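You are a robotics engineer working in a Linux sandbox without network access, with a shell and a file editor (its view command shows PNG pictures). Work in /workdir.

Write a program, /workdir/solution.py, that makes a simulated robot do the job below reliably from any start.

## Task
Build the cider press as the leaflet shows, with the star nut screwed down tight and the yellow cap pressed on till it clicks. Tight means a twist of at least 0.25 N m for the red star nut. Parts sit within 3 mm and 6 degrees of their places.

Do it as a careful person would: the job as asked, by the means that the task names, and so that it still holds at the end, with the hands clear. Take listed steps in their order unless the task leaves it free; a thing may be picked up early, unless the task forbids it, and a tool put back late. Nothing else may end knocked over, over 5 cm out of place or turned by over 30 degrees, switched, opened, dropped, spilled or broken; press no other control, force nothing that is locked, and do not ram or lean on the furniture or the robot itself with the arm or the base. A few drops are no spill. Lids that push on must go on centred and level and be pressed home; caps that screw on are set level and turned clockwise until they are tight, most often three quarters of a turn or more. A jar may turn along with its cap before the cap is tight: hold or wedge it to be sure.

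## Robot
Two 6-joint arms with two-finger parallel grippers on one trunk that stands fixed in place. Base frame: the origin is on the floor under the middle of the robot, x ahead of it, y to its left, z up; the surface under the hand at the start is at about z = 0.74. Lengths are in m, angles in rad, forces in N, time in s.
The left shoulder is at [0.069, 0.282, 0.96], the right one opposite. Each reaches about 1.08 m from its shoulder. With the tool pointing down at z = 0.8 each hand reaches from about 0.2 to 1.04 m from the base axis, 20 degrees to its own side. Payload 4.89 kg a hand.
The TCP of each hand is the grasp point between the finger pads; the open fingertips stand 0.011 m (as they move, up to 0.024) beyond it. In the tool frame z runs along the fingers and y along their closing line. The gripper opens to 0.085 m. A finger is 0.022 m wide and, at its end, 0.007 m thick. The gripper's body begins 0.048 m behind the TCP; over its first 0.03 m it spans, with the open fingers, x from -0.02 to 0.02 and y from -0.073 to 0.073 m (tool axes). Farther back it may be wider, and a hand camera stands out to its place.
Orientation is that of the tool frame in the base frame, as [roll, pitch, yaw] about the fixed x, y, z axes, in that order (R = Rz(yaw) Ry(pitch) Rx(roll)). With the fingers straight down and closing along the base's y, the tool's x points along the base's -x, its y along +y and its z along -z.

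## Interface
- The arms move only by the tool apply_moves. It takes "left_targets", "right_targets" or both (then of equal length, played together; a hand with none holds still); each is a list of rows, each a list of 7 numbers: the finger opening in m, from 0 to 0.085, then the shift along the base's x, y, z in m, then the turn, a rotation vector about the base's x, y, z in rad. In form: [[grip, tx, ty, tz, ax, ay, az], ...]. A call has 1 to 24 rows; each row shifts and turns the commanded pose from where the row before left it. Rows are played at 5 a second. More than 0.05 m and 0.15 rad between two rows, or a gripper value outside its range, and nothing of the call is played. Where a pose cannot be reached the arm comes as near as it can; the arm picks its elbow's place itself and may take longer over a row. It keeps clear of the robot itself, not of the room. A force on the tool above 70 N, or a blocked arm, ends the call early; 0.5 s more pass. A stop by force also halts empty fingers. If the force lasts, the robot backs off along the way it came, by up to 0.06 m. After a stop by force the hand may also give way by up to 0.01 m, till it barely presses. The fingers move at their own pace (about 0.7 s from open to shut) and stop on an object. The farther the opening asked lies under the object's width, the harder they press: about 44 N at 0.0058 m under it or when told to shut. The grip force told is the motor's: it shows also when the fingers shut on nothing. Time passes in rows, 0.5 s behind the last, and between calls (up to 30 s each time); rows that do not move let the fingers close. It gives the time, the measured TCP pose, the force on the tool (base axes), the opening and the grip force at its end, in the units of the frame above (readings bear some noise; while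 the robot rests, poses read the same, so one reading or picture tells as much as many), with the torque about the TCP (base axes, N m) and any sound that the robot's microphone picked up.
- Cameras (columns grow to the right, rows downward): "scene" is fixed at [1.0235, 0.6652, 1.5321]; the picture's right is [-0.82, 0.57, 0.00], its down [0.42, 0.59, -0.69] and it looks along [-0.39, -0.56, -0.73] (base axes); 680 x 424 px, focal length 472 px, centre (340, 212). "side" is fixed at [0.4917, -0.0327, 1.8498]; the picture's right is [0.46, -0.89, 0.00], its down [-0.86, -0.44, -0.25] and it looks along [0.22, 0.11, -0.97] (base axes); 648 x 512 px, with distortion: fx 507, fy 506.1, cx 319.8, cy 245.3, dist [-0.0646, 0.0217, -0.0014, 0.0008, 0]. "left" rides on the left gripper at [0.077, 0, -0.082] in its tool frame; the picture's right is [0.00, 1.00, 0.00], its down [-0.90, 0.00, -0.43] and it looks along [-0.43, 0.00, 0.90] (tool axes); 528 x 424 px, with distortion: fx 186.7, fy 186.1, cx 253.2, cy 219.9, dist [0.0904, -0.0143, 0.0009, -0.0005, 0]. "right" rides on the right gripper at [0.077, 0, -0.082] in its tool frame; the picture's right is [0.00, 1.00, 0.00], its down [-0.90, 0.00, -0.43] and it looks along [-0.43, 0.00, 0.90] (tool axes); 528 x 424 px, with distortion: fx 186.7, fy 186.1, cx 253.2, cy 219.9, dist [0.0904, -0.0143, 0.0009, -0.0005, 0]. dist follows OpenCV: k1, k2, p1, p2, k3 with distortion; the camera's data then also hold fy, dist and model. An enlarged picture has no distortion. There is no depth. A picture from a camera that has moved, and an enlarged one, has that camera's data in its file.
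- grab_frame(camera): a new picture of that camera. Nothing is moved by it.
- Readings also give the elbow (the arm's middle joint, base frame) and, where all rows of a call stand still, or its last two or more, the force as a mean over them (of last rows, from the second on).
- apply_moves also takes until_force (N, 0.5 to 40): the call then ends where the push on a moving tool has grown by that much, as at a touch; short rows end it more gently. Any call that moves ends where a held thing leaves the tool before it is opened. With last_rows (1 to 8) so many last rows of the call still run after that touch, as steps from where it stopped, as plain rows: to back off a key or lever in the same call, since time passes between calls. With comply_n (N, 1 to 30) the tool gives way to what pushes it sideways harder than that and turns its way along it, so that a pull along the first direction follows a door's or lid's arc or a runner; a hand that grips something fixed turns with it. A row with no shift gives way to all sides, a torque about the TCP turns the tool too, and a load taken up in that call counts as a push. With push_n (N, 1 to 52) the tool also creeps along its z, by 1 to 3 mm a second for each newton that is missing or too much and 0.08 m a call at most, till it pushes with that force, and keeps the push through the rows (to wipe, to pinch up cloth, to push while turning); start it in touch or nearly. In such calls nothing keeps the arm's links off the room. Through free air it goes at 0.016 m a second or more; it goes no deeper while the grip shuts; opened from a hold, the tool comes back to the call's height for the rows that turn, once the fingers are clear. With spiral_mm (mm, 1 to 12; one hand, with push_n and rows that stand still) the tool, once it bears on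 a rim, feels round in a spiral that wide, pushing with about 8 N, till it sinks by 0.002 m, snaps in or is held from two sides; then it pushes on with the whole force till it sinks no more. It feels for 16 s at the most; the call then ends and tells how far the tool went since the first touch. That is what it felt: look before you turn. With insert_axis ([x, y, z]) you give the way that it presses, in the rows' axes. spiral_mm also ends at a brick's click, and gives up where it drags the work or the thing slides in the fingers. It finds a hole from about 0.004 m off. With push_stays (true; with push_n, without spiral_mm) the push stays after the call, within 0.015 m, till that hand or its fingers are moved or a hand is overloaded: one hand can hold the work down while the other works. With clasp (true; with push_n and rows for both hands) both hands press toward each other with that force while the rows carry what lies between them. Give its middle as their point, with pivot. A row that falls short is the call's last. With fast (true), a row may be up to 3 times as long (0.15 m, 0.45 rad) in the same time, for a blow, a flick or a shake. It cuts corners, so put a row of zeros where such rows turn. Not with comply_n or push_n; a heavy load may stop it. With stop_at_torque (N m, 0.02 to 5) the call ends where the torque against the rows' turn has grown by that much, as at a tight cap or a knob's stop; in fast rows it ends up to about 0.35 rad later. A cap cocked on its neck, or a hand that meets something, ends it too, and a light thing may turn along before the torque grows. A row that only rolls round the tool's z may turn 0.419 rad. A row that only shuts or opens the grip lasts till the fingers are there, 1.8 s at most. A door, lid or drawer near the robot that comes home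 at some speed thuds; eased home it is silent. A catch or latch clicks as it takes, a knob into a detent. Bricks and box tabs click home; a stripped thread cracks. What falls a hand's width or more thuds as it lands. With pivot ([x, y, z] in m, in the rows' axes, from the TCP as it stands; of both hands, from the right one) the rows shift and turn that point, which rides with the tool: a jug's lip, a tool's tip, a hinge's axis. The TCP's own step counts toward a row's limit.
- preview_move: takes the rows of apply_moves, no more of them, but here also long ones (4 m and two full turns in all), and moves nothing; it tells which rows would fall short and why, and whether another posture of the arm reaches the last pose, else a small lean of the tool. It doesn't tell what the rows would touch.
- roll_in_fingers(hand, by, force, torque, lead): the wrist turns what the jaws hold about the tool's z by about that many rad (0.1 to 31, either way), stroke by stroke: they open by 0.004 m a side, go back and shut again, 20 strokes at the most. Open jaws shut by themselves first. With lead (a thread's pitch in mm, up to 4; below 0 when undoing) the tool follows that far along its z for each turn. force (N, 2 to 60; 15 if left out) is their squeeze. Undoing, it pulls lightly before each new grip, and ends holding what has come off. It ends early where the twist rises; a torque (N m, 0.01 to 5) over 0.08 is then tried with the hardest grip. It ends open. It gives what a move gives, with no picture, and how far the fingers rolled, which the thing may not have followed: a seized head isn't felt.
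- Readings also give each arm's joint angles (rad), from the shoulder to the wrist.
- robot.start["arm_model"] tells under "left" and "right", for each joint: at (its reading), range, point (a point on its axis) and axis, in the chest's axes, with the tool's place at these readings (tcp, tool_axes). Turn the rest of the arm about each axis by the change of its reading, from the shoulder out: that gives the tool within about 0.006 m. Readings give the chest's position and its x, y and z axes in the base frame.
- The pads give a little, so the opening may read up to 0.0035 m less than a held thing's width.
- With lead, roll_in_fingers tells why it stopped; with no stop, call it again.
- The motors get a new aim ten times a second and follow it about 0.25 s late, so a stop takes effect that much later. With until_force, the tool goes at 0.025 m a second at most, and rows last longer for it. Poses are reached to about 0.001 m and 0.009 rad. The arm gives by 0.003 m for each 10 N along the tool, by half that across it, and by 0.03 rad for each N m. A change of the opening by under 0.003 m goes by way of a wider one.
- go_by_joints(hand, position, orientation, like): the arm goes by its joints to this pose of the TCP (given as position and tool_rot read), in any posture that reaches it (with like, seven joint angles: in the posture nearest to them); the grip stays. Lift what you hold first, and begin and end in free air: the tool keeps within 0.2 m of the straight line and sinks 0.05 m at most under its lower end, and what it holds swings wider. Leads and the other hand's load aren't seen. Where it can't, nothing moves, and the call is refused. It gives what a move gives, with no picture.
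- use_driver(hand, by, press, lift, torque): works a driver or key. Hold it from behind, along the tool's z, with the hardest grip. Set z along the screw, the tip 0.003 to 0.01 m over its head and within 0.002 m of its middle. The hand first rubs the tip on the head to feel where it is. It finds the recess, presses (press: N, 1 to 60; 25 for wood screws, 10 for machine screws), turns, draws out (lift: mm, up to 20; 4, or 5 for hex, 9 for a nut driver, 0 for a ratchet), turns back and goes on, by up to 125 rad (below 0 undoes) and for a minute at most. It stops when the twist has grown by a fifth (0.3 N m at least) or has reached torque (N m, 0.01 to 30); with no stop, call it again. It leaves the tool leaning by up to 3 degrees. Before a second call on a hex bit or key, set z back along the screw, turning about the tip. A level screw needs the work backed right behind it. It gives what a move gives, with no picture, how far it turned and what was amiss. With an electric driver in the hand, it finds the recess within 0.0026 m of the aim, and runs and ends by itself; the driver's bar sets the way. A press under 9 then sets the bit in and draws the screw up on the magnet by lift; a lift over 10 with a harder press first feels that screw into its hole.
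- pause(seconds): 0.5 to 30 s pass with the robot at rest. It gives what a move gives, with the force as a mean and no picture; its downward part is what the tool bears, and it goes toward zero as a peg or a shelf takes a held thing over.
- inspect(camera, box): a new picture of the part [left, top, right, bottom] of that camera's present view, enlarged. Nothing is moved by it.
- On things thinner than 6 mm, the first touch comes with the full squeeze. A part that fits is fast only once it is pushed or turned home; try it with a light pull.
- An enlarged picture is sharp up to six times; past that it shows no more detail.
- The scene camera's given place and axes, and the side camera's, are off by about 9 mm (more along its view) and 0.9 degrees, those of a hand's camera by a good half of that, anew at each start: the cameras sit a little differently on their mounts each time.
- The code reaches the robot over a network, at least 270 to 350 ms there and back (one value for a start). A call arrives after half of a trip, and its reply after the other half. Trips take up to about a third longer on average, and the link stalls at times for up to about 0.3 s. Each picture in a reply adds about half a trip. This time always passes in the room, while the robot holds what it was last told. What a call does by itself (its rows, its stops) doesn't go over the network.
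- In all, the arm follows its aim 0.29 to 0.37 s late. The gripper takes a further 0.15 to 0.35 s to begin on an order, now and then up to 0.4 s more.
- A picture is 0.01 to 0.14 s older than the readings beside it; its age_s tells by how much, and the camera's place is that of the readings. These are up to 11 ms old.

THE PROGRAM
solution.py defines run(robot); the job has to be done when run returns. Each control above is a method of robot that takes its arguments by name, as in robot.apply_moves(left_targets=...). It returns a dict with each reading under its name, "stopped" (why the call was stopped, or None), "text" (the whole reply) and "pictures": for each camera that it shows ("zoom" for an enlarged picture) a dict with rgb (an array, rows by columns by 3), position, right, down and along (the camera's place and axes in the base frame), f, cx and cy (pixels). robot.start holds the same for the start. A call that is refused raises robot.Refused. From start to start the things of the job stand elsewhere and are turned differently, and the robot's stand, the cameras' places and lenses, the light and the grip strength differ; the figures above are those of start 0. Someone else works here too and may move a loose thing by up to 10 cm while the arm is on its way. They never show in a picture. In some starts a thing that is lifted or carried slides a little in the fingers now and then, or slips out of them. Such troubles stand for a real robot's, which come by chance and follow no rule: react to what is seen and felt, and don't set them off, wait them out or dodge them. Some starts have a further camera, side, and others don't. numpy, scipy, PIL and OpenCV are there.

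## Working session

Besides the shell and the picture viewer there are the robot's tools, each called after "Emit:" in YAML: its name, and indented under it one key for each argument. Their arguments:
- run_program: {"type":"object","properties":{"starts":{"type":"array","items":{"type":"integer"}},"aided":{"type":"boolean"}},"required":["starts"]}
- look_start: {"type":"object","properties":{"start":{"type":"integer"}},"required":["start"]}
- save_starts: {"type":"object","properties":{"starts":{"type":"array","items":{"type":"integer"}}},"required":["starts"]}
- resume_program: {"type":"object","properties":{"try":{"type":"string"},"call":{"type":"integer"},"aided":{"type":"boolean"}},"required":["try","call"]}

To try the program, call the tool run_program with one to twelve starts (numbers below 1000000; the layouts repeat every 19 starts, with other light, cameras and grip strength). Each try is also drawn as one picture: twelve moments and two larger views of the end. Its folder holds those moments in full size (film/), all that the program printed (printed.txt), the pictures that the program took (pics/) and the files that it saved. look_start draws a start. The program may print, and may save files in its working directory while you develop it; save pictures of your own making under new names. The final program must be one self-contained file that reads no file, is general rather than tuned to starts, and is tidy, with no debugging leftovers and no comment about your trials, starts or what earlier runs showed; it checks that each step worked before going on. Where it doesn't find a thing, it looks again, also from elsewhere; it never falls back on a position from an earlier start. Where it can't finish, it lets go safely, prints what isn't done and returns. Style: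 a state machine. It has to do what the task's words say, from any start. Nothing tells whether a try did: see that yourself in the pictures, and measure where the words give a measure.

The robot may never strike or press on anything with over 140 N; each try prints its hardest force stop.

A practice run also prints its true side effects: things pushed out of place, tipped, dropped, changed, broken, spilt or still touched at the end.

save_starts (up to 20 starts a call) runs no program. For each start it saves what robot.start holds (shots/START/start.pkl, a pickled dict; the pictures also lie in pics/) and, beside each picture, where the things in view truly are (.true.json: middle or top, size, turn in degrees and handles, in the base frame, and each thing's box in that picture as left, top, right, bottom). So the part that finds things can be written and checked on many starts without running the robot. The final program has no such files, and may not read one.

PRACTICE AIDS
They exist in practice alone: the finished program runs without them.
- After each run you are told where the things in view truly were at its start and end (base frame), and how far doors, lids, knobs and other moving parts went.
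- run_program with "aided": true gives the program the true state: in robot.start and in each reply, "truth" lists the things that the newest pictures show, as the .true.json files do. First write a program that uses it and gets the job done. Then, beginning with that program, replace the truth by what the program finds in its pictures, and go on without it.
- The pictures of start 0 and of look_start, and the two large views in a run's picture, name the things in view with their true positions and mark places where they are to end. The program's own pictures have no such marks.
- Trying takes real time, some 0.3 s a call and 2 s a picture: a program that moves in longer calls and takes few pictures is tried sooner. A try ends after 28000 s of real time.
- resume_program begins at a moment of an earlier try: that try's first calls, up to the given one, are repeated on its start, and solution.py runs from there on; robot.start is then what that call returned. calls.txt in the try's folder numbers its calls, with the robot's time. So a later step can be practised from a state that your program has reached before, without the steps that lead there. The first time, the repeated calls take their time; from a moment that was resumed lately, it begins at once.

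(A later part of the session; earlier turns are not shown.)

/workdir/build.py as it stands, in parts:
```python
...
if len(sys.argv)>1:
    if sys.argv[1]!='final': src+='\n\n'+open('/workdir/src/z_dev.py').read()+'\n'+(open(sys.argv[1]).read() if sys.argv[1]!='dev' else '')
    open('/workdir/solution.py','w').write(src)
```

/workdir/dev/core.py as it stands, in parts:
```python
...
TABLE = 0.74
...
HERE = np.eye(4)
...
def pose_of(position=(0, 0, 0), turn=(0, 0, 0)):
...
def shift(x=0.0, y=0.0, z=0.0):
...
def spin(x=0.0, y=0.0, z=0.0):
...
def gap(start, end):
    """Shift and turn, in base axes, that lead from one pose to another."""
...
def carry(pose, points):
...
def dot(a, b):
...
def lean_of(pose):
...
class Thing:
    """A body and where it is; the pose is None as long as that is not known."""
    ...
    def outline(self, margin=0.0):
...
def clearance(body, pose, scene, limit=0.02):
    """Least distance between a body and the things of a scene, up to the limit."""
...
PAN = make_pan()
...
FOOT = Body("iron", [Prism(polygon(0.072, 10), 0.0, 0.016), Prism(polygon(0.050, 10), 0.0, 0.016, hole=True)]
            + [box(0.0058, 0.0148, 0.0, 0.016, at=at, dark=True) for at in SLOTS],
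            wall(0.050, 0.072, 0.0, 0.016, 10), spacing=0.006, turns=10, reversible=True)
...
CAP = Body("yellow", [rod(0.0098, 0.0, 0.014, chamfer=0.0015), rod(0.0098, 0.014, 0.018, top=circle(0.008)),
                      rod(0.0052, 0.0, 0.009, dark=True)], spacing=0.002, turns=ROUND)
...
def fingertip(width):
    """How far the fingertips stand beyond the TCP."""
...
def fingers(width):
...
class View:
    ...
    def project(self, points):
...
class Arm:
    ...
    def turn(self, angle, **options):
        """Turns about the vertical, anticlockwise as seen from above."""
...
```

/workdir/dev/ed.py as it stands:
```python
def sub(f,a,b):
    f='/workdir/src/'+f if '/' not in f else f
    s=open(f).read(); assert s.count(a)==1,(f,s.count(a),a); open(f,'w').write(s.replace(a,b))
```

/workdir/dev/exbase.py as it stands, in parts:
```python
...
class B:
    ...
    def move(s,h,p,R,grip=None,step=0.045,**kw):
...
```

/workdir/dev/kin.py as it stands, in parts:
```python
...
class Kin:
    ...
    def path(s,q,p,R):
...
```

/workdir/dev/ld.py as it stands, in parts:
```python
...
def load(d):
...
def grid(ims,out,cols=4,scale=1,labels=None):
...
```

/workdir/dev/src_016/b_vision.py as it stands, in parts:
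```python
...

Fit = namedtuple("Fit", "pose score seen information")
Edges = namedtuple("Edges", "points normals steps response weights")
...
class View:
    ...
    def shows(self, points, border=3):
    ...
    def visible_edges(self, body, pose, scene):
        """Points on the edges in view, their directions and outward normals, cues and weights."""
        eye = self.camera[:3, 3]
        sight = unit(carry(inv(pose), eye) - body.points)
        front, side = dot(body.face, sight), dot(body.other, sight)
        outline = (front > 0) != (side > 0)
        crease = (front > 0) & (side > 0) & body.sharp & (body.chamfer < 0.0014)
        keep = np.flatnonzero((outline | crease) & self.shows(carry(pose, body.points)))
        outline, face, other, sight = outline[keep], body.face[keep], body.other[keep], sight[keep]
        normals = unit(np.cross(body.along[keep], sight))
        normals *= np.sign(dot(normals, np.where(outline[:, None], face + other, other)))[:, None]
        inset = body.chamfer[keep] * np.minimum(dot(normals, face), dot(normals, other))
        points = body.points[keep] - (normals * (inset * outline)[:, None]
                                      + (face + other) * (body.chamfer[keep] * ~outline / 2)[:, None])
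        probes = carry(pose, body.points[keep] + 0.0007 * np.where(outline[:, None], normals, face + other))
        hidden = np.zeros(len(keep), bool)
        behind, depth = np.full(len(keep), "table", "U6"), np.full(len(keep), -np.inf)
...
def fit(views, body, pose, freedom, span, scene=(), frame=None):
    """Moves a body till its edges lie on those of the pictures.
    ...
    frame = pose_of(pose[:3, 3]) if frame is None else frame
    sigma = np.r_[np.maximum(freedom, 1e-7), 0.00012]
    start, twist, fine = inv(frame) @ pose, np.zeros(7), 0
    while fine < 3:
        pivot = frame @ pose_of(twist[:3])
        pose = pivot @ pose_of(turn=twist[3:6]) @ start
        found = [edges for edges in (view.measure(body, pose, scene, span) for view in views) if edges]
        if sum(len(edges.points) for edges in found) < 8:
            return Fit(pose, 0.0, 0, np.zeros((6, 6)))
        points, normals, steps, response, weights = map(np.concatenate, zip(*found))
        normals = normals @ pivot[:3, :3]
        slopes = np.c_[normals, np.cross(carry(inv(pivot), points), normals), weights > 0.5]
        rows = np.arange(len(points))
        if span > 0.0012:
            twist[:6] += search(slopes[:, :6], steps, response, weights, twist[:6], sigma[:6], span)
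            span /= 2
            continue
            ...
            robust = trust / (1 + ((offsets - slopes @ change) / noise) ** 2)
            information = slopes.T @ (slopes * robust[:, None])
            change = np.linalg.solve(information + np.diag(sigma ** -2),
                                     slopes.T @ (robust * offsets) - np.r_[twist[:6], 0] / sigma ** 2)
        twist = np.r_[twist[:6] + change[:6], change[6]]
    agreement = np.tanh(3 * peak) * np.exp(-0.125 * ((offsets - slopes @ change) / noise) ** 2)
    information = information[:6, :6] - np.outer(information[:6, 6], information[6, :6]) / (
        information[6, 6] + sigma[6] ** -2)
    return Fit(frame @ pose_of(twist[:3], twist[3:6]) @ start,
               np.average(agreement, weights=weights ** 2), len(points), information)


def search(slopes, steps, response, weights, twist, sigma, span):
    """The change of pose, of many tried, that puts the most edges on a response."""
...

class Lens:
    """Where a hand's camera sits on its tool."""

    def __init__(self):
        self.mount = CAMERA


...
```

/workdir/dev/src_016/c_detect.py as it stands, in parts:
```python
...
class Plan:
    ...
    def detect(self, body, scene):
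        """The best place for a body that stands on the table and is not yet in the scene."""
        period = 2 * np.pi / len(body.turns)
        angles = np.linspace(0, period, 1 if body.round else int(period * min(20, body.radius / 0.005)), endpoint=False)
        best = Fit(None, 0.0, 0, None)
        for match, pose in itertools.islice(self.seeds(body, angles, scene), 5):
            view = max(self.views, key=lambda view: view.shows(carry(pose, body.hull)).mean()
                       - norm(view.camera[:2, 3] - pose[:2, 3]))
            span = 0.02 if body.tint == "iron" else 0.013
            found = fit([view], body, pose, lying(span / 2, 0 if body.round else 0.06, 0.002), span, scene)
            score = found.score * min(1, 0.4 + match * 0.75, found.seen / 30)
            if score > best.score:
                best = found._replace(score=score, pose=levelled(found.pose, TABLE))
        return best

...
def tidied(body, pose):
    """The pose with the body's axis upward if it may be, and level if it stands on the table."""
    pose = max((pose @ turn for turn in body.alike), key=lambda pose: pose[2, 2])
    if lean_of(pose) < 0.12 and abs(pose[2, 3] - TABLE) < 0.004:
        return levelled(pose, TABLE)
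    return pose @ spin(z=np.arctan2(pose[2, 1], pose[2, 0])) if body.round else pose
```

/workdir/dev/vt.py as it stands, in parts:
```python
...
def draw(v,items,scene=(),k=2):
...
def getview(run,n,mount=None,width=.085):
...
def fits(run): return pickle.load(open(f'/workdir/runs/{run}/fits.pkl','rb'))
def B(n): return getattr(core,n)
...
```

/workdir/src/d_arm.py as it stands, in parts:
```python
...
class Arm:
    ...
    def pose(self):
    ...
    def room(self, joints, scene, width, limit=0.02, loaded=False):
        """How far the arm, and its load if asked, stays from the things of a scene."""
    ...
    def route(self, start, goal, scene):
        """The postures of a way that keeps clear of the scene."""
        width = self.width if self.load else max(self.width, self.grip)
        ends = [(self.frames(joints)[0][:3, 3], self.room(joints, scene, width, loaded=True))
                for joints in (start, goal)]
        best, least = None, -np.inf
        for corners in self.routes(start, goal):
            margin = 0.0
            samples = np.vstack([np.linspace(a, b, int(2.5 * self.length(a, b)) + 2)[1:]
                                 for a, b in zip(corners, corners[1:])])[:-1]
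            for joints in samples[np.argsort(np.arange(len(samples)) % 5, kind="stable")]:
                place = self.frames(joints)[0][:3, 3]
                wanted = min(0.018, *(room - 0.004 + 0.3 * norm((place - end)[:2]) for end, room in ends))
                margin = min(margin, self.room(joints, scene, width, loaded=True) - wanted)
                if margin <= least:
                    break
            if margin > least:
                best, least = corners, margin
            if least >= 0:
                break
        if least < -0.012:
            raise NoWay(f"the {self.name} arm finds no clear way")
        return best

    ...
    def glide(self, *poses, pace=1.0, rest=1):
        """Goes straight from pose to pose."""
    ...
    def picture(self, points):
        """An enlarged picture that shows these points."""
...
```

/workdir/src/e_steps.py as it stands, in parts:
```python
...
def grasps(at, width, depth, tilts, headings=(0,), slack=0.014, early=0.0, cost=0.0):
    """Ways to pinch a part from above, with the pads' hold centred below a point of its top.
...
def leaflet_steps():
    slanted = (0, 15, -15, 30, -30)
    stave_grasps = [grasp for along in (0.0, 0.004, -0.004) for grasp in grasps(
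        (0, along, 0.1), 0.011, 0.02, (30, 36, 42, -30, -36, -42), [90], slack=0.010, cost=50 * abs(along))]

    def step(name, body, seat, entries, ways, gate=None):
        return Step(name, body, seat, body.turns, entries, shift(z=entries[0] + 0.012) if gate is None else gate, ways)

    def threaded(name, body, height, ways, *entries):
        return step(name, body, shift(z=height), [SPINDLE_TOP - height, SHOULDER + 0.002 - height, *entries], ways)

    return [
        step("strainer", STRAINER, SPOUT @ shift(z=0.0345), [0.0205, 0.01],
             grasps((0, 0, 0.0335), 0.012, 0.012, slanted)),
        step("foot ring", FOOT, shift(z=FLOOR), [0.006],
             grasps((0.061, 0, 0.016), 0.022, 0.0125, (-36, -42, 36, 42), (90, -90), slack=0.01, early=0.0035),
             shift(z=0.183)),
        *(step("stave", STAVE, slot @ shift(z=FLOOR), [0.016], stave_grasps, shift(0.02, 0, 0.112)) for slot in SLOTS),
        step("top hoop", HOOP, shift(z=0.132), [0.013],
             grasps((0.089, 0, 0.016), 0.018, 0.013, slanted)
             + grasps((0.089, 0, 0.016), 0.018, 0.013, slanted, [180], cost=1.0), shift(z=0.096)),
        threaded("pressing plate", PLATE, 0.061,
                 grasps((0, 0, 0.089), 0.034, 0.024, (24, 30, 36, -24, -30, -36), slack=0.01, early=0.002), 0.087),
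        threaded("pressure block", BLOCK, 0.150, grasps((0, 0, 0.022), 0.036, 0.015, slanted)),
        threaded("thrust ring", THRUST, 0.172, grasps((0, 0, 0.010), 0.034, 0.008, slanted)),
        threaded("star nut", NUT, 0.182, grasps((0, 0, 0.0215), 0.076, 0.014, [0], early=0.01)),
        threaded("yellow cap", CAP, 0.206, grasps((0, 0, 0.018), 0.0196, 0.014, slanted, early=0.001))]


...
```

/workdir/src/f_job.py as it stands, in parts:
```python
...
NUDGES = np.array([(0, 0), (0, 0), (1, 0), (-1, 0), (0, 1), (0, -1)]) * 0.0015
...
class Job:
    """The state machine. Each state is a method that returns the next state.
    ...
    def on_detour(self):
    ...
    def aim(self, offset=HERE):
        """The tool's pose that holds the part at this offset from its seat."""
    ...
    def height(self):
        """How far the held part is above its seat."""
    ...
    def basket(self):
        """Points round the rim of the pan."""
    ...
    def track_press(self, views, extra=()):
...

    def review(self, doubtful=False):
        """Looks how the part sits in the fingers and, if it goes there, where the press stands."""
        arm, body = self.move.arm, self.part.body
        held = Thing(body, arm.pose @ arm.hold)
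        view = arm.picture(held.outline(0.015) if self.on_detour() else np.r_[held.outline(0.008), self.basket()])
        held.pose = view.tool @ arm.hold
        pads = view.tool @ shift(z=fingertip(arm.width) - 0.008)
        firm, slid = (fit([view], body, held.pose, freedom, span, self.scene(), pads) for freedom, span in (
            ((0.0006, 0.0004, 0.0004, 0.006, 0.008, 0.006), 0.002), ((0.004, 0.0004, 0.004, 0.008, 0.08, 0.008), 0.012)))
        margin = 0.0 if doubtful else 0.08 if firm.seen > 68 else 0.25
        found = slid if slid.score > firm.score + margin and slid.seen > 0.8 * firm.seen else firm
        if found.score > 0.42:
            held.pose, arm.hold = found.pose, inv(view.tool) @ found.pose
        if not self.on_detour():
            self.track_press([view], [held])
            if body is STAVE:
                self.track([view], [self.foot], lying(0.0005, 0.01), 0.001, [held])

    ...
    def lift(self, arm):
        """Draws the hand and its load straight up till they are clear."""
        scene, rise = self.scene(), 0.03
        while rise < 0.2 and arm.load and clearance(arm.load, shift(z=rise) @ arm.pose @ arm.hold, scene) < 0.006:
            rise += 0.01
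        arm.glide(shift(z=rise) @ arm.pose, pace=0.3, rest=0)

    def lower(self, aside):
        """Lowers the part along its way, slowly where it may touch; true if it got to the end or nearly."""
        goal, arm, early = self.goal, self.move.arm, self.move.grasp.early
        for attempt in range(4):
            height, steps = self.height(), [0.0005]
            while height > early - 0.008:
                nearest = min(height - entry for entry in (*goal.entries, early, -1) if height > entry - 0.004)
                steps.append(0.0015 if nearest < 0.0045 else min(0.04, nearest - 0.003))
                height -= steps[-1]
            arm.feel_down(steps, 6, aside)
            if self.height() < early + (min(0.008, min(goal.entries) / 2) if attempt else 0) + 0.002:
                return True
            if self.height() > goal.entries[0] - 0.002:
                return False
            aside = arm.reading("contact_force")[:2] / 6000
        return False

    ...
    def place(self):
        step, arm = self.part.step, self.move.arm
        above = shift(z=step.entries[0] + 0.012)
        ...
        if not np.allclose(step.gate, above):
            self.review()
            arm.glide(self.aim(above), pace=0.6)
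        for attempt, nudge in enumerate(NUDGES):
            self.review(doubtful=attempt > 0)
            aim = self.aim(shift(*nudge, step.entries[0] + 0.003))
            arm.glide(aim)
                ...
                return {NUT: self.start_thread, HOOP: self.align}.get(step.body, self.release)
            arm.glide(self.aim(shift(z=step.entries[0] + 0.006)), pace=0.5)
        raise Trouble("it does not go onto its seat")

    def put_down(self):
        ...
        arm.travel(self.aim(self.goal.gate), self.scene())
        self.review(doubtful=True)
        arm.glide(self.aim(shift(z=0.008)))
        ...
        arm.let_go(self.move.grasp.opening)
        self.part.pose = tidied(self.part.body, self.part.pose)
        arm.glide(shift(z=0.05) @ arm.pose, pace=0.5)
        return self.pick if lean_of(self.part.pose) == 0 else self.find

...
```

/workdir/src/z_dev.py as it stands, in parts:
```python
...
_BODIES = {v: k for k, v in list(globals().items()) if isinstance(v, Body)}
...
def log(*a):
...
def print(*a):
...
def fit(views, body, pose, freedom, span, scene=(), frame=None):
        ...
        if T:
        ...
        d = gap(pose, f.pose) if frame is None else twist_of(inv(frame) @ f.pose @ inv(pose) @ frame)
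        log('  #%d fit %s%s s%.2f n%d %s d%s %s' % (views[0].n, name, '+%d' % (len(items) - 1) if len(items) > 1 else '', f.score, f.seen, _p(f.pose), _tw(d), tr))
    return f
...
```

```bash
cd /workdir && python3 - <<'E'
import sys; sys.path.insert(0,'dev')
from ed import sub
sub('b_vision.py', 'Fit = namedtuple("Fit", "pose score seen information")', '''# score tells how well the edges agree, proof the same for those that show each shift and turn.
Fit = namedtuple("Fit", "pose score seen information proof", defaults=(0.0, 0, np.zeros((6, 6)), np.zeros(6)))''')
sub('b_vision.py', "return Fit(pose, 0.0, 0, np.zeros((6, 6)))", "return Fit(pose)")
sub('c_detect.py', "Fit(None, 0.0, 0, None)", "Fit(None)")
sub('b_vision.py', '''    return Fit(frame @ pose_of(twist[:3], twist[3:6]) @ start,
               np.average(agreement, weights=weights ** 2), len(points), information)
''', '''    leverage = (slopes[:, :6] * weights[:, None]) ** 2 + 1e-12
    return Fit(frame @ pose_of(twist[:3], twist[3:6]) @ start, np.average(agreement, weights=weights ** 2),
               len(points), information, agreement @ leverage / leverage.sum(0))
''')
sub('b_vision.py', '''        keep = np.flatnonzero((outline | crease) & self.shows(carry(pose, body.points)))
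''', '''        across = np.abs(dot(body.along, sight)) < 0.96
        keep = np.flatnonzero((outline | crease) & across & self.shows(carry(pose, body.points)))
''')
E
python3 build.py && cd dev && cat > t27.py <<'E'
from vt import *
import glob,re,sys
from multiprocessing import Pool
cv2.setNumThreads(1)
def cases():
    for d in sorted(glob.glob('/workdir/runs/*/fits.pkl')):
        run=d.split('/')[-2]
        if run<'008' or run>'018': continue
        L=open(f'/workdir/runs/{run}/log.txt').read()
        F=[f for f in fits(run) if f.get('frame') is not None]
        for a,b in zip(F,F[1:]):
            if a['views'][0][0]==b['views'][0][0] and a['span']<b['span']:
                n=a['views'][0][0]; name=a['items'][0][0]
                m=re.search(r'#%d fit %s .*truth-fit \[([^]]*)\] yaw \S+ tilt (\S+)'%(n,name),L)
                tr=None if not m else (carry(a['pose'],B(name).middle)+np.array(m.group(1).split(),float)/1e3, float(m.group(2)))
                yield run,n,name,a,tr
FIRM=np.array((0.0006,0.0004,0.0004,0.006,0.008,0.006))
H=[(FIRM,.002),(FIRM+(0,0,.004,0,0,0),.008),(FIRM+(0,0,0,0,.08,0),.012),(FIRM+(.003,0,.003,0,.15,0),.02)]
def one(c):
    run,n,name,a,tr=c
    v=getview(run,*a['views'][0]); body=B(name); sc=[(B(b),p) for b,p in a['scene']]; pads=a['frame']
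    up=pads[2,:3]; fr=pads@spin(y=np.arctan2(-up[0],-up[2])); R=[]
    for k,d in enumerate((HERE,shift(z=-.0045),spin(y=.08),spin(y=-.08))):
        if k and n%2: break
        st=fr@d@inv(fr)@a['start']
        R.append([tuple(fit([v],body,st,f,s,sc,fr)) for f,s in H])
    return dict(run=run,n=n,name=name,tr=tr,start=a['start'],fr=fr,R=R,tilt=np.degrees(np.arcsin(-pads[2,0])))
if __name__=='__main__':
    with Pool(2) as p: out=p.map(one,list(cases()),8)
    pickle.dump(out,open('rev.pkl','wb')); print(len(out))
E
time OMP_NUM_THREADS=1 OPENBLAS_NUM_THREADS=1 python3 t27.py
```

```text
372
real	3m43.053s
user	6m39.438s
sys	0m5.285s
```

```bash
cd /workdir/dev && cat > t28.py <<'E'
from vt import *
import sys
R=pickle.load(open('rev.pkl','rb'))
for o in R: o['R']=[[Fit(*f) for f in r] for r in o['R']]
def good(o):
    f=o['R'][0][0]; b=B(o['name'])
    if o['run']=='008_start38' and o['name']!='STAVE': return False
    if (o['run'],o['n']) in (('017_start6',254),('017_start6',258),('017_start6',262),('017_start6',266),('017_start6',270),('017_start6',274),('017_start6',280)): return False
    return o['tr'] is None or norm(carry(o['start'],b.middle)-o['tr'][0])<.0028
def choose(fs,th,mg,pen,mix):
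    P=[(1-mix)*f.proof[[2,4]].mean()+mix*f.score for f in fs]
    P=[p*(f.seen>0.7*fs[0].seen) for p,f in zip(P,fs)]
    if P[0]>th: return 0
    k=int(np.argmax(np.array(P)-(0,mg,mg,mg+pen)))
    return k if P[k]>.42 else 0
def err(o,f):
    ref=o['R'][0][0].pose; d=gap(ref,f.pose); return norm(d[:2])*1e3,abs(d[2])*1e3
G=[o for o in R if good(o)]
def ev(name,sel,**k):
    out=[]
    for c in range(4):
        S=[o for o in G if sel(o) and len(o['R'])>c]
        E=np.array([err(o,o['R'][c][choose(o['R'][c],**k)]) for o in S])
        out.append('%d/%d,%d'%((E[:,0]>1.5).sum(),len(E),(E[:,1]>2.5).sum()))
    return name+' '+' '.join(out)
if __name__=='__main__':
  for k in [dict(th=th,mg=mg,pen=.1,mix=mix) for mix in(0,.3,.6) for th in(.45,.6,1) for mg in(.15,.25)]:
    print(list(k.values()),'|',ev('stave+',lambda o:o['name']=='STAVE' and 0<o['tilt']<45,**k),'|',ev('stave-',lambda o:o['name']=='STAVE' and not 0<o['tilt']<45,**k),'|',ev('other',lambda o:o['name']!='STAVE',**k))
E
python3 t28.py
```

```text
[0.45, 0.15, 0.1, 0] | stave+ 5/171,2 11/91,11 36/91,3 38/91,31 | stave- 0/43,0 0/28,14 14/28,0 23/28,2 | other 0/75,1 11/32,10 1/32,2 1/32,0
[0.45, 0.25, 0.1, 0] | stave+ 4/171,2 11/91,11 40/91,3 40/91,31 | stave- 0/43,0 0/28,14 14/28,0 23/28,1 | other 0/75,0 11/32,11 2/32,1 1/32,0
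[0.6, 0.15, 0.1, 0] | stave+ 7/171,5 11/91,10 27/91,3 38/91,31 | stave- 0/43,1 0/28,12 14/28,1 21/28,2 | other 0/75,1 10/32,9 1/32,1 1/32,0
[0.6, 0.25, 0.1, 0] | stave+ 4/171,4 11/91,10 32/91,3 40/91,31 | stave- 0/43,1 0/28,13 14/28,0 22/28,1 | other 0/75,0 10/32,10 2/32,0 1/32,0
[1, 0.15, 0.1, 0] | stave+ 11/171,9 11/91,10 27/91,3 38/91,31 | stave- 0/43,1 0/28,11 12/28,1 19/28,2 | other 0/75,1 9/32,8 1/32,1 1/32,0
[1, 0.25, 0.1, 0] | stave+ 4/171,4 11/91,10 32/91,3 40/91,31 | stave- 0/43,1 0/28,12 14/28,0 21/28,1 | other 0/75,0 10/32,10 2/32,0 1/32,0
[0.45, 0.15, 0.1, 0.3] | stave+ 2/171,2 10/91,9 46/91,2 44/91,26 | stave- 0/43,0 0/28,15 15/28,0 24/28,2 | other 0/75,0 11/32,10 1/32,1 1/32,0
[0.45, 0.25, 0.1, 0.3] | stave+ 1/171,2 10/91,11 55/91,2 50/91,26 | stave- 0/43,0 0/28,15 15/28,0 24/28,1 | other 0/75,0 11/32,11 2/32,1 1/32,0
[0.6, 0.15, 0.1, 0.3] | stave+ 4/171,4 9/91,7 30/91,2 35/91,27 | stave- 0/43,1 0/28,12 14/28,1 19/28,3 | other 0/75,0 10/32,9 1/32,0 1/32,0
[0.6, 0.25, 0.1, 0.3] | stave+ 3/171,2 9/91,9 46/91,2 42/91,27 | stave- 0/43,0 0/28,13 14/28,0 21/28,1 | other 0/75,0 10/32,10 2/32,0 1/32,0
[1, 0.15, 0.1, 0.3] | stave+ 7/171,7 9/91,7 26/91,2 35/91,27 | stave- 0/43,1 0/28,11 11/28,1 18/28,3 | other 0/75,0 9/32,8 1/32,0 1/32,0
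[1, 0.25, 0.1, 0.3] | stave+ 3/171,2 9/91,9 46/91,2 42/91,27 | stave- 0/43,0 0/28,13 14/28,0 21/28,1 | other 0/75,0 10/32,10 2/32,0 1/32,0
[0.45, 0.15, 0.1, 0.6] | stave+ 0/171,1 14/91,60 80/91,2 74/91,5 | stave- 0/43,0 0/28,17 16/28,0 24/28,1 | other 0/75,0 12/32,11 2/32,1 1/32,0
[0.45, 0.25, 0.1, 0.6] | stave+ 0/171,0 12/91,72 85/91,2 79/91,5 | stave- 0/43,0 0/28,17 17/28,0 24/28,0 | other 0/75,0 12/32,12 2/32,1 1/32,0
[0.6, 0.15, 0.1, 0.6] | stave+ 0/171,2 8/91,8 47/91,2 50/91,24 | stave- 0/43,1 0/28,12 13/28,1 19/28,3 | other 0/75,0 9/32,8 2/32,0 1/32,0
[0.6, 0.25, 0.1, 0.6] | stave+ 0/171,0 8/91,36 66/91,2 66/91,19 | stave- 0/43,0 0/28,13 15/28,0 20/28,1 | other 0/75,0 9/32,9 2/32,0 1/32,0
[1, 0.15, 0.1, 0.6] | stave+ 4/171,3 7/91,6 34/91,2 41/91,26 | stave- 0/43,1 0/28,11 11/28,1 18/28,3 | other 0/75,0 9/32,8 2/32,0 1/32,0
[1, 0.25, 0.1, 0.6] | stave+ 0/171,0 8/91,36 63/91,2 65/91,19 | stave- 0/43,0 0/28,13 15/28,0 20/28,1 | other 0/75,0 9/32,9 2/32,0 1/32,0
```

```bash
cd /workdir && python3 - <<'E'
import sys; sys.path.insert(0,'dev')
from ed import sub
old=open('src/f_job.py').read()
i,j=old.index("    def review(self, doubtful=False):"), old.index("        if not self.on_detour():\n            self.track_press([view], [held])")
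new='''    def review(self, height_known=False):
        """Looks how the part sits in the fingers and, if it goes there, where the press stands."""
        arm, body = self.move.arm, self.part.body
        held = Thing(body, arm.pose @ arm.hold)
        view = arm.picture(held.outline(0.015) if self.on_detour() else np.r_[held.outline(0.008), self.basket()])
        held.pose = seen_in_fingers(view, body, view.tool @ arm.hold, self.scene(), height_known)
        arm.hold = inv(view.tool) @ held.pose
'''
open('src/f_job.py','w').write(old[:i]+new+old[j:])
sub('b_vision.py', '''class Lens:''', '''def seen_in_fingers(view, body, pose, scene, height_known):
    """The pose of a held body: as it was gripped or, if the picture speaks against that, as it has slid."""
    pads = view.tool @ shift(z=fingertip(view.width) - 0.008)
    pads = pads @ spin(y=np.arctan2(-pads[2, 0], -pads[2, 2]))
    firm, sag, swing = np.array([0.0006, 0.0004, 0.0004, 0.006, 0.008, 0.006]), np.eye(6)[2], np.eye(6)[4]
    slides = [(0.08 * swing, 0.012, 0.05)] if height_known else [(0.004 * sag, 0.008, 0.15), (0.08 * swing, 0.012, 0.15)]
    slides.append((np.array([0.003, 0, 0.003 * (not height_known), 0, 0.15, 0]), 0.02, 0.25))

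    def merit(found):
        return 0.7 * found.proof[[2, 4]].mean() + 0.3 * found.score

    best = gripped = fit([view], body, pose, firm, 0.002, scene, pads)
    most = merit(gripped)
    for freedom, span, margin in slides if height_known or most < 0.6 else ():
        found = fit([view], body, pose, firm + freedom, span, scene, pads)
        if found.seen > 0.7 * gripped.seen and merit(found) - margin > most:
            best, most = found, merit(found) - margin
    return best.pose if merit(best) > 0.42 else pose


class Lens:''')
sub('f_job.py', '''        for attempt, nudge in enumerate(NUDGES):
            self.review(doubtful=attempt > 0)
''', '''        height_known = False
        for nudge in NUDGES:
            self.review(height_known)
''')
sub('f_job.py', '''            arm.glide(self.aim(shift(z=step.entries[0] + 0.006)), pace=0.5)
''', '''            sag = self.height() - step.entries[0]
            height_known = abs(sag) < 0.012 and step.body is not CAP
            if height_known:
                arm.hold = inv(arm.pose) @ shift(z=-sag) @ arm.pose @ arm.hold
            arm.glide(self.aim(shift(z=step.entries[0] + 0.006)), pace=0.5)
''')
sub('f_job.py', "self.review(doubtful=True)", "self.review()")
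sub('f_job.py', "(min(0.008, min(goal.entries) / 2) if attempt else 0)", "(min(0.005, min(goal.entries) / 2) if attempt else 0)")
sub('f_job.py', '''        """Draws the hand and its load straight up till they are clear."""
        scene, rise = self.scene(), 0.03
        while rise < 0.2 and arm.load and clearance(arm.load, shift(z=rise) @ arm.pose @ arm.hold, scene) < 0.006:
            rise += 0.01
        arm.glide(shift(z=rise) @ arm.pose, pace=0.3, rest=0)
''', '''        """Draws the hand and its load straight up till they are clear."""
        body, hold, rise = (arm.load, arm.hold, 0.03) if arm.load else (fingers(arm.width), HERE, 0.05)
        while rise < 0.2 and clearance(body, shift(z=rise) @ arm.pose @ hold, self.scene()) < (0.006 if arm.load else 0.012):
            rise += 0.01
        arm.glide(shift(z=rise) @ arm.pose, pace=0.3 if arm.load else 0.5, rest=0 if arm.load else 1)
''')
sub('f_job.py', '''        self.part.pose = tidied(self.part.body, self.part.pose)
        arm.glide(shift(z=0.05) @ arm.pose, pace=0.5)
''', '''        self.part.pose = tidied(self.part.body, self.part.pose)
        self.lift(arm)
''')
sub('d_arm.py', '''                margin = min(margin, self.room(joints, scene, width, loaded=True) - wanted)
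''', '''                margin = min(margin, (self.room(joints, scene, width, loaded=True) - wanted) / np.clip(wanted, 0.002, 0.012))
''')
sub('d_arm.py', "if least < -0.012:", "if least < -1:")
sub('e_steps.py', '''    stave_grasps = [grasp for along in (0.0, 0.004, -0.004) for grasp in grasps(
        (0, along, 0.1), 0.011, 0.02, (30, 36, 42, -30, -36, -42), [90], slack=0.010, cost=50 * abs(along))]
''', '''    stave_grasps = [grasp for along in (0.0, 0.004, -0.004) for tilt in (30, 36, 42, -30, -36, -42) for grasp in grasps(
        (0, along, 0.1), 0.011, 0.02, [tilt], [90], slack=0.010, cost=50 * abs(along) + 1.2 * (tilt < 0))]
''')
sub('c_detect.py', "if lean_of(pose) < 0.12 and abs(pose[2, 3] - TABLE) < 0.004:", "if lean_of(pose) < 0.12 and abs(pose[2, 3] - TABLE) < 0.005:")
E
python3 build.py; grep -n "def release" -A7 src/f_job.py
```

```text
555:    def release(self):
556-        arm, seat = self.move.arm, self.seat()
557-        arm.let_go(self.move.grasp.opening)
558-        self.part.pose = seat @ spin(z=yaw_of(inv(seat) @ arm.pose @ arm.hold)) if self.part.body is NUT else seat
559-        arm.glide(shift(z=0.05) @ arm.pose, pace=0.5)
560-        return self.check
561-
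562-    def check(self):
```

```bash
cd /workdir && python3 - <<'E'
import sys; sys.path.insert(0,'dev')
from ed import sub
sub('f_job.py', "height_known = abs(sag) < 0.012 and", "height_known = abs(sag) < 0.008 and")
sub('z_dev.py', '''        log('  #%d fit %s%s s%.2f n%d %s d%s %s' % (views[0].n, name, '+%d' % (len(items) - 1) if len(items) > 1 else '', f.score, f.seen,''',
 '''        log('  #%d fit %s%s s%.2f%s n%d %s d%s %s' % (views[0].n, name, '+%d' % (len(items) - 1) if len(items) > 1 else '', f.score, '' if frame is None else ' p%.2f' % f.proof[[2, 4]].mean(), f.seen,''')
E
cat > dev/slide.py <<'E'
import random
_R2 = random.Random()
_place = Job.place
_slid = set()
def _pl(s):
    arm = s.move.arm
    if id(s.part) not in _slid:
        _slid.add(id(s.part)); _R2.seed(int(s.pan.pose[1, 3] * 1e6) + len(_slid))
        if _R2.random() < _PS.get(_BODIES[s.part.body], _PS['*']):
            pads = arm.pose @ shift(z=fingertip(arm.width) - 0.008); pads = pads @ spin(y=np.arctan2(-pads[2, 0], -pads[2, 2]))
            k = _R2.randrange(3); d = (shift(z=-0.0045), spin(y=0.08), spin(y=-0.08))[k]
            arm.hold = inv(arm.pose) @ pads @ d @ inv(pads) @ arm.pose @ arm.hold
            log('  FAKE SLIDE', ('down', 'rot+', 'rot-')[k])
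    return _place(s)
_pl.__name__ = 'place'
Job.place = _pl
E
(echo "_PS = {'*': 0.85, 'STAVE': 0.7}"; cat dev/slide.py) > dev/x7.py && python3 build.py dev/x7.py && python3 -c "import ast;ast.parse(open('solution.py').read())"
```

```text
(no output)
```

Emit:
run_program:
  starts: [15,17]
  aided: true

```text
start 15: the program ran to its end; ended at 1391 s after 512 calls; force stops 0; side effects: none; picture: runs/018_start15/film.png
truly, at the start (base frame, m): cider press pan middle [0.648, -0.035, 0.848], turned -90.0 degrees; slotted foot ring middle [0.583, 0.189, 0.748], turned 66.0 degrees; oak stave middle [0.738, 0.308, 0.796], turned -68.0 degrees; oak stave middle [0.754, 0.267, 0.796], turned -68.0 degrees; oak stave middle [0.771, 0.227, 0.796], turned -68.0 degrees; oak stave middle [0.787, 0.186, 0.796], turned -68.0 degrees; oak stave middle [0.803, 0.145, 0.796], turned -68.0 degrees; oak stave middle [0.788, 0.328, 0.796], turned -68.0 degrees; oak stave middle [0.804, 0.288, 0.796], turned -68.0 degrees; oak stave middle [0.821, 0.247, 0.796], turned -68.0 degrees; oak stave middle [0.837, 0.206, 0.796], turned -68.0 degrees; oak stave middle [0.854, 0.165, 0.796], turned -68.0 degrees; top hoop middle [0.64, -0.261, 0.748], turned -18.0 degrees; pressing plate middle [0.662, -0.443, 0.785], turned 5.0 degrees; pressure block middle [0.473, -0.211, 0.751], turned 97.0 degrees; thrust ring middle [0.447, -0.345, 0.745], turned -108.0 degrees
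truly, at the end (base frame, m): cider press pan middle [0.648, -0.035, 0.848], turned -90.0 degrees; slotted foot ring middle [0.66, -0.035, 0.793], turned 54.0 degrees; oak stave middle [0.696, -0.085, 0.835], turned -54.0 degrees; oak stave middle [0.718, -0.054, 0.835], turned 162.0 degrees; oak stave middle [0.718, -0.016, 0.835], turned -162.0 degrees; oak stave middle [0.696, 0.015, 0.835], turned -127.0 degrees; oak stave middle [0.659, 0.027, 0.835], turned -90.0 degrees; oak stave middle [0.659, -0.096, 0.835], turned -90.0 degrees; oak stave middle [0.623, -0.084, 0.835], turned -126.0 degrees; oak stave middle [0.601, -0.053, 0.835], turned -162.0 degrees; oak stave middle [0.601, -0.015, 0.835], turned 162.0 degrees; oak stave middle [0.623, 0.015, 0.835], turned -54.0 degrees; top hoop middle [0.659, -0.034, 0.88], turned 90.0 degrees; pressing plate middle [0.659, -0.035, 0.845], turned 55.0 degrees; pressure block middle [0.66, -0.034, 0.901], turned 89.0 degrees; thrust ring middle [0.66, -0.034, 0.917], turned -75.0 degrees
79 strainer: it does not go onto its seat
157 stave: it does not seem to sit right
371 star nut: it is not where it was
498 yellow cap: it does not seem to sit right
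end t1391 calls 512

start 17: the program ran to its end; ended at 1097 s after 418 calls; force stops 0; side effects: none; picture: runs/018_start17/film.png
truly, at the start (base frame, m): cider press pan middle [0.685, 0.02, 0.848], turned -89.0 degrees; slotted foot ring middle [0.615, 0.204, 0.748], turned -92.0 degrees; oak stave middle [0.852, 0.385, 0.796], turned -116.0 degrees; oak stave middle [0.833, 0.345, 0.796], turned -116.0 degrees; oak stave middle [0.814, 0.306, 0.796], turned -116.0 degrees; oak stave middle [0.794, 0.266, 0.796], turned -116.0 degrees; oak stave middle [0.775, 0.227, 0.796], turned -116.0 degrees; oak stave middle [0.901, 0.361, 0.796], turned -116.0 degrees; oak stave middle [0.881, 0.322, 0.796], turned -116.0 degrees; oak stave middle [0.862, 0.282, 0.796], turned -116.0 degrees; oak stave middle [0.843, 0.242, 0.796], turned -116.0 degrees; oak stave middle [0.824, 0.203, 0.796], turned -116.0 degrees; top hoop middle [0.716, -0.206, 0.748], turned -32.0 degrees; pressing plate middle [0.719, -0.417, 0.785], turned 79.0 degrees; pressure block middle [0.496, -0.005, 0.751], turned 100.0 degrees; thrust ring middle [0.555, -0.237, 0.745], turned 36.0 degrees
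truly, at the end (base frame, m): cider press pan middle [0.685, 0.02, 0.848], turned -89.0 degrees; slotted foot ring middle [0.698, 0.02, 0.793], turned -125.0 degrees; oak stave middle [0.732, 0.071, 0.835], turned -125.0 degrees; oak stave middle [0.698, -0.041, 0.835], turned -89.0 degrees; oak stave middle [0.755, 0.04, 0.835], turned -161.0 degrees; oak stave middle [0.734, -0.029, 0.835], turned -53.0 degrees; oak stave middle [0.756, 0.002, 0.835], turned 163.0 degrees; oak stave middle [0.639, 0.038, 0.835], turned -17.0 degrees; oak stave middle [0.66, 0.069, 0.835], turned -53.0 degrees; oak stave middle [0.639, 0.0, 0.835], turned -161.0 degrees; oak stave middle [0.696, 0.082, 0.835], turned -89.0 degrees; oak stave middle [0.662, -0.03, 0.835], turned -125.0 degrees; top hoop middle [0.698, 0.021, 0.88], turned 91.0 degrees; pressing plate middle [0.697, 0.021, 0.845], turned 130.0 degrees; pressure block middle [0.697, 0.019, 0.901], turned 91.0 degrees; thrust ring middle [0.698, 0.02, 0.917], turned 66.0 degrees
50 foot ring: it is not where it was
253 top hoop: it does not seem to sit right
end t1097 calls 418
```

```bash
cd /workdir; cat > lg2.sh <<'E'
#!/bin/bash
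# compact: lg2.sh run from to
sed -n "/$2/,/$3/p" /workdir/runs/$1/log.txt | grep -v "fit PAN\|fit FOOT s[0-9.]* n" | sed -E 's/ T\[[^]]*\]//; s/-0\.0\b/0/g; s/\b0\.0\b/0/g; s/ +/ /g; s/apply //; s/truth-fit/T/; s/\[[0-9. -]* y[-0-9.]* (l[0-9.]*)\] d/\1 d/; s/ yaw \S+//; s/\{.until_force.: ([0-9]+)\}/uf\1/; s/ t[0-9]+ / /' | cut -c1-${4:-150}
E
chmod +x lg2.sh; ./lg2.sh 018_start15 '== place strainer' '== put_down' | grep -v "^ #[0-9]* [lr] n" | head -60
```

```text
== place strainer #39 cpu46
 #41 fit STRAINER s0.72 p0.67 n72 l0.1 d(1.8 0.1 0.6 | -0.1 -0.1 0) 
 height 12.8 off (-0.5 0 12.8 | 0.1 0.1 -0.3)
 height 12.3 off (-0.9 -0.1 12.3 | 0.1 0.1 -0.3)
 height 12.1 off (-1.1 -0.7 12.1 | 0.1 0.1 -0.3)
 height 12.0 off (-1.3 -0.4 12.0 | 0 0 -0.3)
 #48 fit STRAINER s0.69 p0.64 n72 l0.2 d(0 0 0.1 | 0 -0.1 0) 
 height 12.3 off (-0.9 -0.4 12.3 | 0.1 0 -0.1)
 height 12.3 off (-0.9 -0.5 12.3 | 0 0 -0.1)
 height 12.3 off (-0.9 -0.4 12.3 | 0 0.1 -0.1)
 height 11.4 off (-1.1 -0.6 11.4 | 0 0.1 -0.1)
 #55 fit STRAINER s0.69 p0.62 n72 l0.1 d(0 0 0.1 | 0 0 0) 
 height 11.6 off (-0.7 -1.4 11.6 | -0.1 -0.3 0.3)
 height 11.9 off (-0.3 -1.5 11.9 | 0 -0.4 0.3)
 height 11.8 off (-0.4 -1.5 11.8 | 0 -0.4 0.3)
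 height 11.5 off (-0.8 -1.5 11.5 | -0.1 -0.3 0.3)
 #62 fit STRAINER s0.72 p0.67 n72 l0.2 d(0 0 0.1 | -0.1 0.1 0) 
 height 13.9 off (0.2 1.4 13.9 | 0 -0.1 0.2)
 height 13.9 off (0.2 1.4 13.9 | 0 -0.1 0.2)
 height 13.9 off (0.2 1.4 13.9 | 0 -0.1 0.2)
 height 13.9 off (0.1 1.5 13.9 | 0 -0.1 0.2)
 #69 fit STRAINER s0.37 p0.31 n49 l0.3 d(-1.0 -0.1 -0.2 | 0 0.1 0) 
 #69 fit STRAINER s0.58 p0.41 n62 l5.7 d(2.5 0.2 0.6 | 0 -5.8 0) 
 #69 fit STRAINER s0.48 p0.40 n42 l3.8 d(-7.9 -0.3 -0.2 | 0 3.7 0) 
 height 21.3 off (1.5 0.2 21.3 | -0.2 -0.1 -0.3)
 #73 fit STRAINER s0.60 p0.46 n62 l0.8 d(0.1 0.1 -0.1 | -0.1 0.5 0) 
 #73 fit STRAINER s0.63 p0.48 n59 l0.2 d(-0.4 -0.2 -0.1 | 0 -0.4 0) 
 #73 fit STRAINER s0.70 p0.61 n57 l4.1 d(0 -0.2 0 | 0 -4.4 0) 
 height 18.2 off (-1.6 -0.1 18.2 | 0.2 0.1 0.5)
 height 18.0 off (-1.8 -0.2 18.0 | 0.2 0.1 0.5)
 height 17.9 off (-2.1 -0.3 17.9 | 0.2 0.1 0.5)
 height 17.6 off (-2.1 -0.4 17.5 | 0.3 0 0.5)
PRINT strainer: it does not go onto its seat
== recover strainer #79 cpu48
 plan detour none
 plan detour 
 right tilt -6 w12 early 0
== put_down strainer #80 cpu49
== place strainer #104 cpu69
 #106 fit STRAINER s0.77 p0.71 n72 l0.2 d(-0.1 -0.1 -0.1 | 0 0 0) 
 height 0.2 off (0.2 0.2 0.2 | 0.1 0.3 0.2)
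== release strainer #108 cpu70
== check strainer #110 cpu70
 #111 fit STRAINER s0.93 n48 l0.6 d(0.3 -0.2 -1.1 | -0.2 0.5 0) 
 misplacement strainer [0.32 1.06 0.57]
== audit foot ring #111 cpu70
== pick foot ring #111 cpu70
 plan foot ring 
 left tilt 36 w22 early 3.5
 FAKE SLIDE rot+
== place foot ring #117 cpu74
 #119 fit FOOT s0.46 p0.44 n227 l2.2 d(0.2 -0.3 1.1 | 0.3 -2.2 -0.1) T [ 0.7 -0.2 0.6] tilt 5
 #119 fit FOOT s0.48 p0.49 n232 l1.5 d(-0.4 0.2 2.4 | 0 -1.5 -0.2) T [ 0.1 -0.5 1.6] tilt 5
 #119 fit FOOT s0.80 p0.80 n227 l4.3 d(-0.5 -0.1 0.3 | -0.2 -4.3 0.1) T [-0.4 0.2 -0.7] tilt 5
 #119 fit FOOT s0.80 p0.80 n227 l4.3 d(-0.6 0 0.4 | -0.2 -4.3 0.1) T [-0.5 0.2 -0.6] tilt 5
 #121 fit FOOT s0.75 p0.79 n222 l0.4 d(0.1 0 0 | 0 0 0) T [-0.5 0.1 -0.8] tilt 1
 height 0.2 off (-0.3 -0.6 0.4 | 0.1 -0.1 -0.1)
== release foot ring #123 cpu77
== check foot ring #125 cpu77
 misplacement foot ring [0.68 0.33 0.19]
```

```bash
cd /workdir && ./lg2.sh 018_start15 '== pick strainer  #3' '#43 ' | head -20; cd dev; cat > t29.py <<'E'
from vt import *
import sys
ims=[];lab=[]
half=int(sys.argv[1])
for arg in sys.argv[2:]:
    run,n,name,*k=arg.split(':'); n=int(n)
    fs=[f for f in fits(run) if f['views'][0][0]==n and f['items'][0][0]==name]
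    for f in [fs[int(i)] for i in k] or fs[:1]:
        v=getview(run,*f['views'][0])
        body=B(f['items'][0][0]); px=v.project(carry(f['pose'],body.hull))
        K=max(1,int(half*1.5/np.ptp(px,axis=0).max())); px*=K
        im=draw(v,[(B(b),f['pose']@p) for b,p in f['items']],[(B(b),p) for b,p in f['scene']],k=K)
        im=cv2.copyMakeBorder(im,half,half,half,half,cv2.BORDER_CONSTANT)
        c=np.clip((px.min(0)+px.max(0))/2,0,v.size*K).astype(int)+half
        ims.append(im[c[1]-half:c[1]+half,c[0]-half:c[0]+half]); lab.append('%d s%.2f'%(n,f['score']))
grid(ims,'/workdir/s1.png',min(4,len(ims)),1,lab)
E
python3 t29.py 200 018_start15:35:STRAINER 018_start15:41:STRAINER 018_start15:48:STRAINER 018_start15:106:STRAINER 011_start20:41:STRAINER:0:1 016_start16:55:STRAINER:0:1 || echo FAIL
```

```text
== pick strainer #33 cpu42
 plan strainer 
 right tilt 0 w12 early 0
 #34 r n19 g26 sum(-171.0 23.2 -178.2 | -0.4 0 115.2) -> [488.4 -12.9 832. ] y-140.5 w26.6 gf0 F[ 1.4 0.4 -0.4] 
 #35 fit STRAINER s0.88 n146 l0.0 d(1.1 -0.4 0.8 | 0 0 0) 
 #36 r n1 g26 sum(1.9 -0.8 -17.6 | -0.3 0.1 0.5) -> [490.7 -14.2 814.1] y-139.7 w26.6 gf0 F[0.3 0.5 0.6] 
 #37 r n1 g26 sum(0 0 -27.0 | 0 0 0) uf8 -> [490.6 -13.1 786.8] y-139.8 w26.6 gf0 F[ 0.1 0.3 -0.3] 
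 #38 r n1 g0 sum(0 0 0 | 0 0 0) -> [490.6 -13.2 786.8] y-139.8 w11.6 gf31 F[0.4 0. 0.7] 
 #39 r n4 g0 sum(0 0 30.0 | 0 0 0) -> [491.3 -13.4 817.3] y-139.8 w11.6 gf31 F[ 0.7 0. -0.1] 
 FAKE SLIDE down
== place strainer #39 cpu46
 #40 r n10 g0 sum(65.2 -21.1 32.1 | 0.2 0.2 -10.3) -> [556. -35.2 850.5] y-149.8 w11.6 gf31 F[-0.4 -0.4 -0.3] 
 #41 fit STRAINER s0.72 p0.67 n72 l0.1 d(1.8 0.1 0.6 | -0.1 -0.1 0) 
 #42 r n2 g0 sum(3.4 2.0 -9.7 | -0.1 0 -0.5) -> [559. -32.2 840.9] y-150.7 w11.6 gf30 F[ 0.7 -1. -0.7] 
 #43 r n19 g0 sum(0.3 -0.8 -68.6 | 0 0 0) uf6 -> [558.9 -33.4 830.1] y-150.7 w11.6 gf31 F[-1.8 0.1 0.5] row 10 : FORCE 
```

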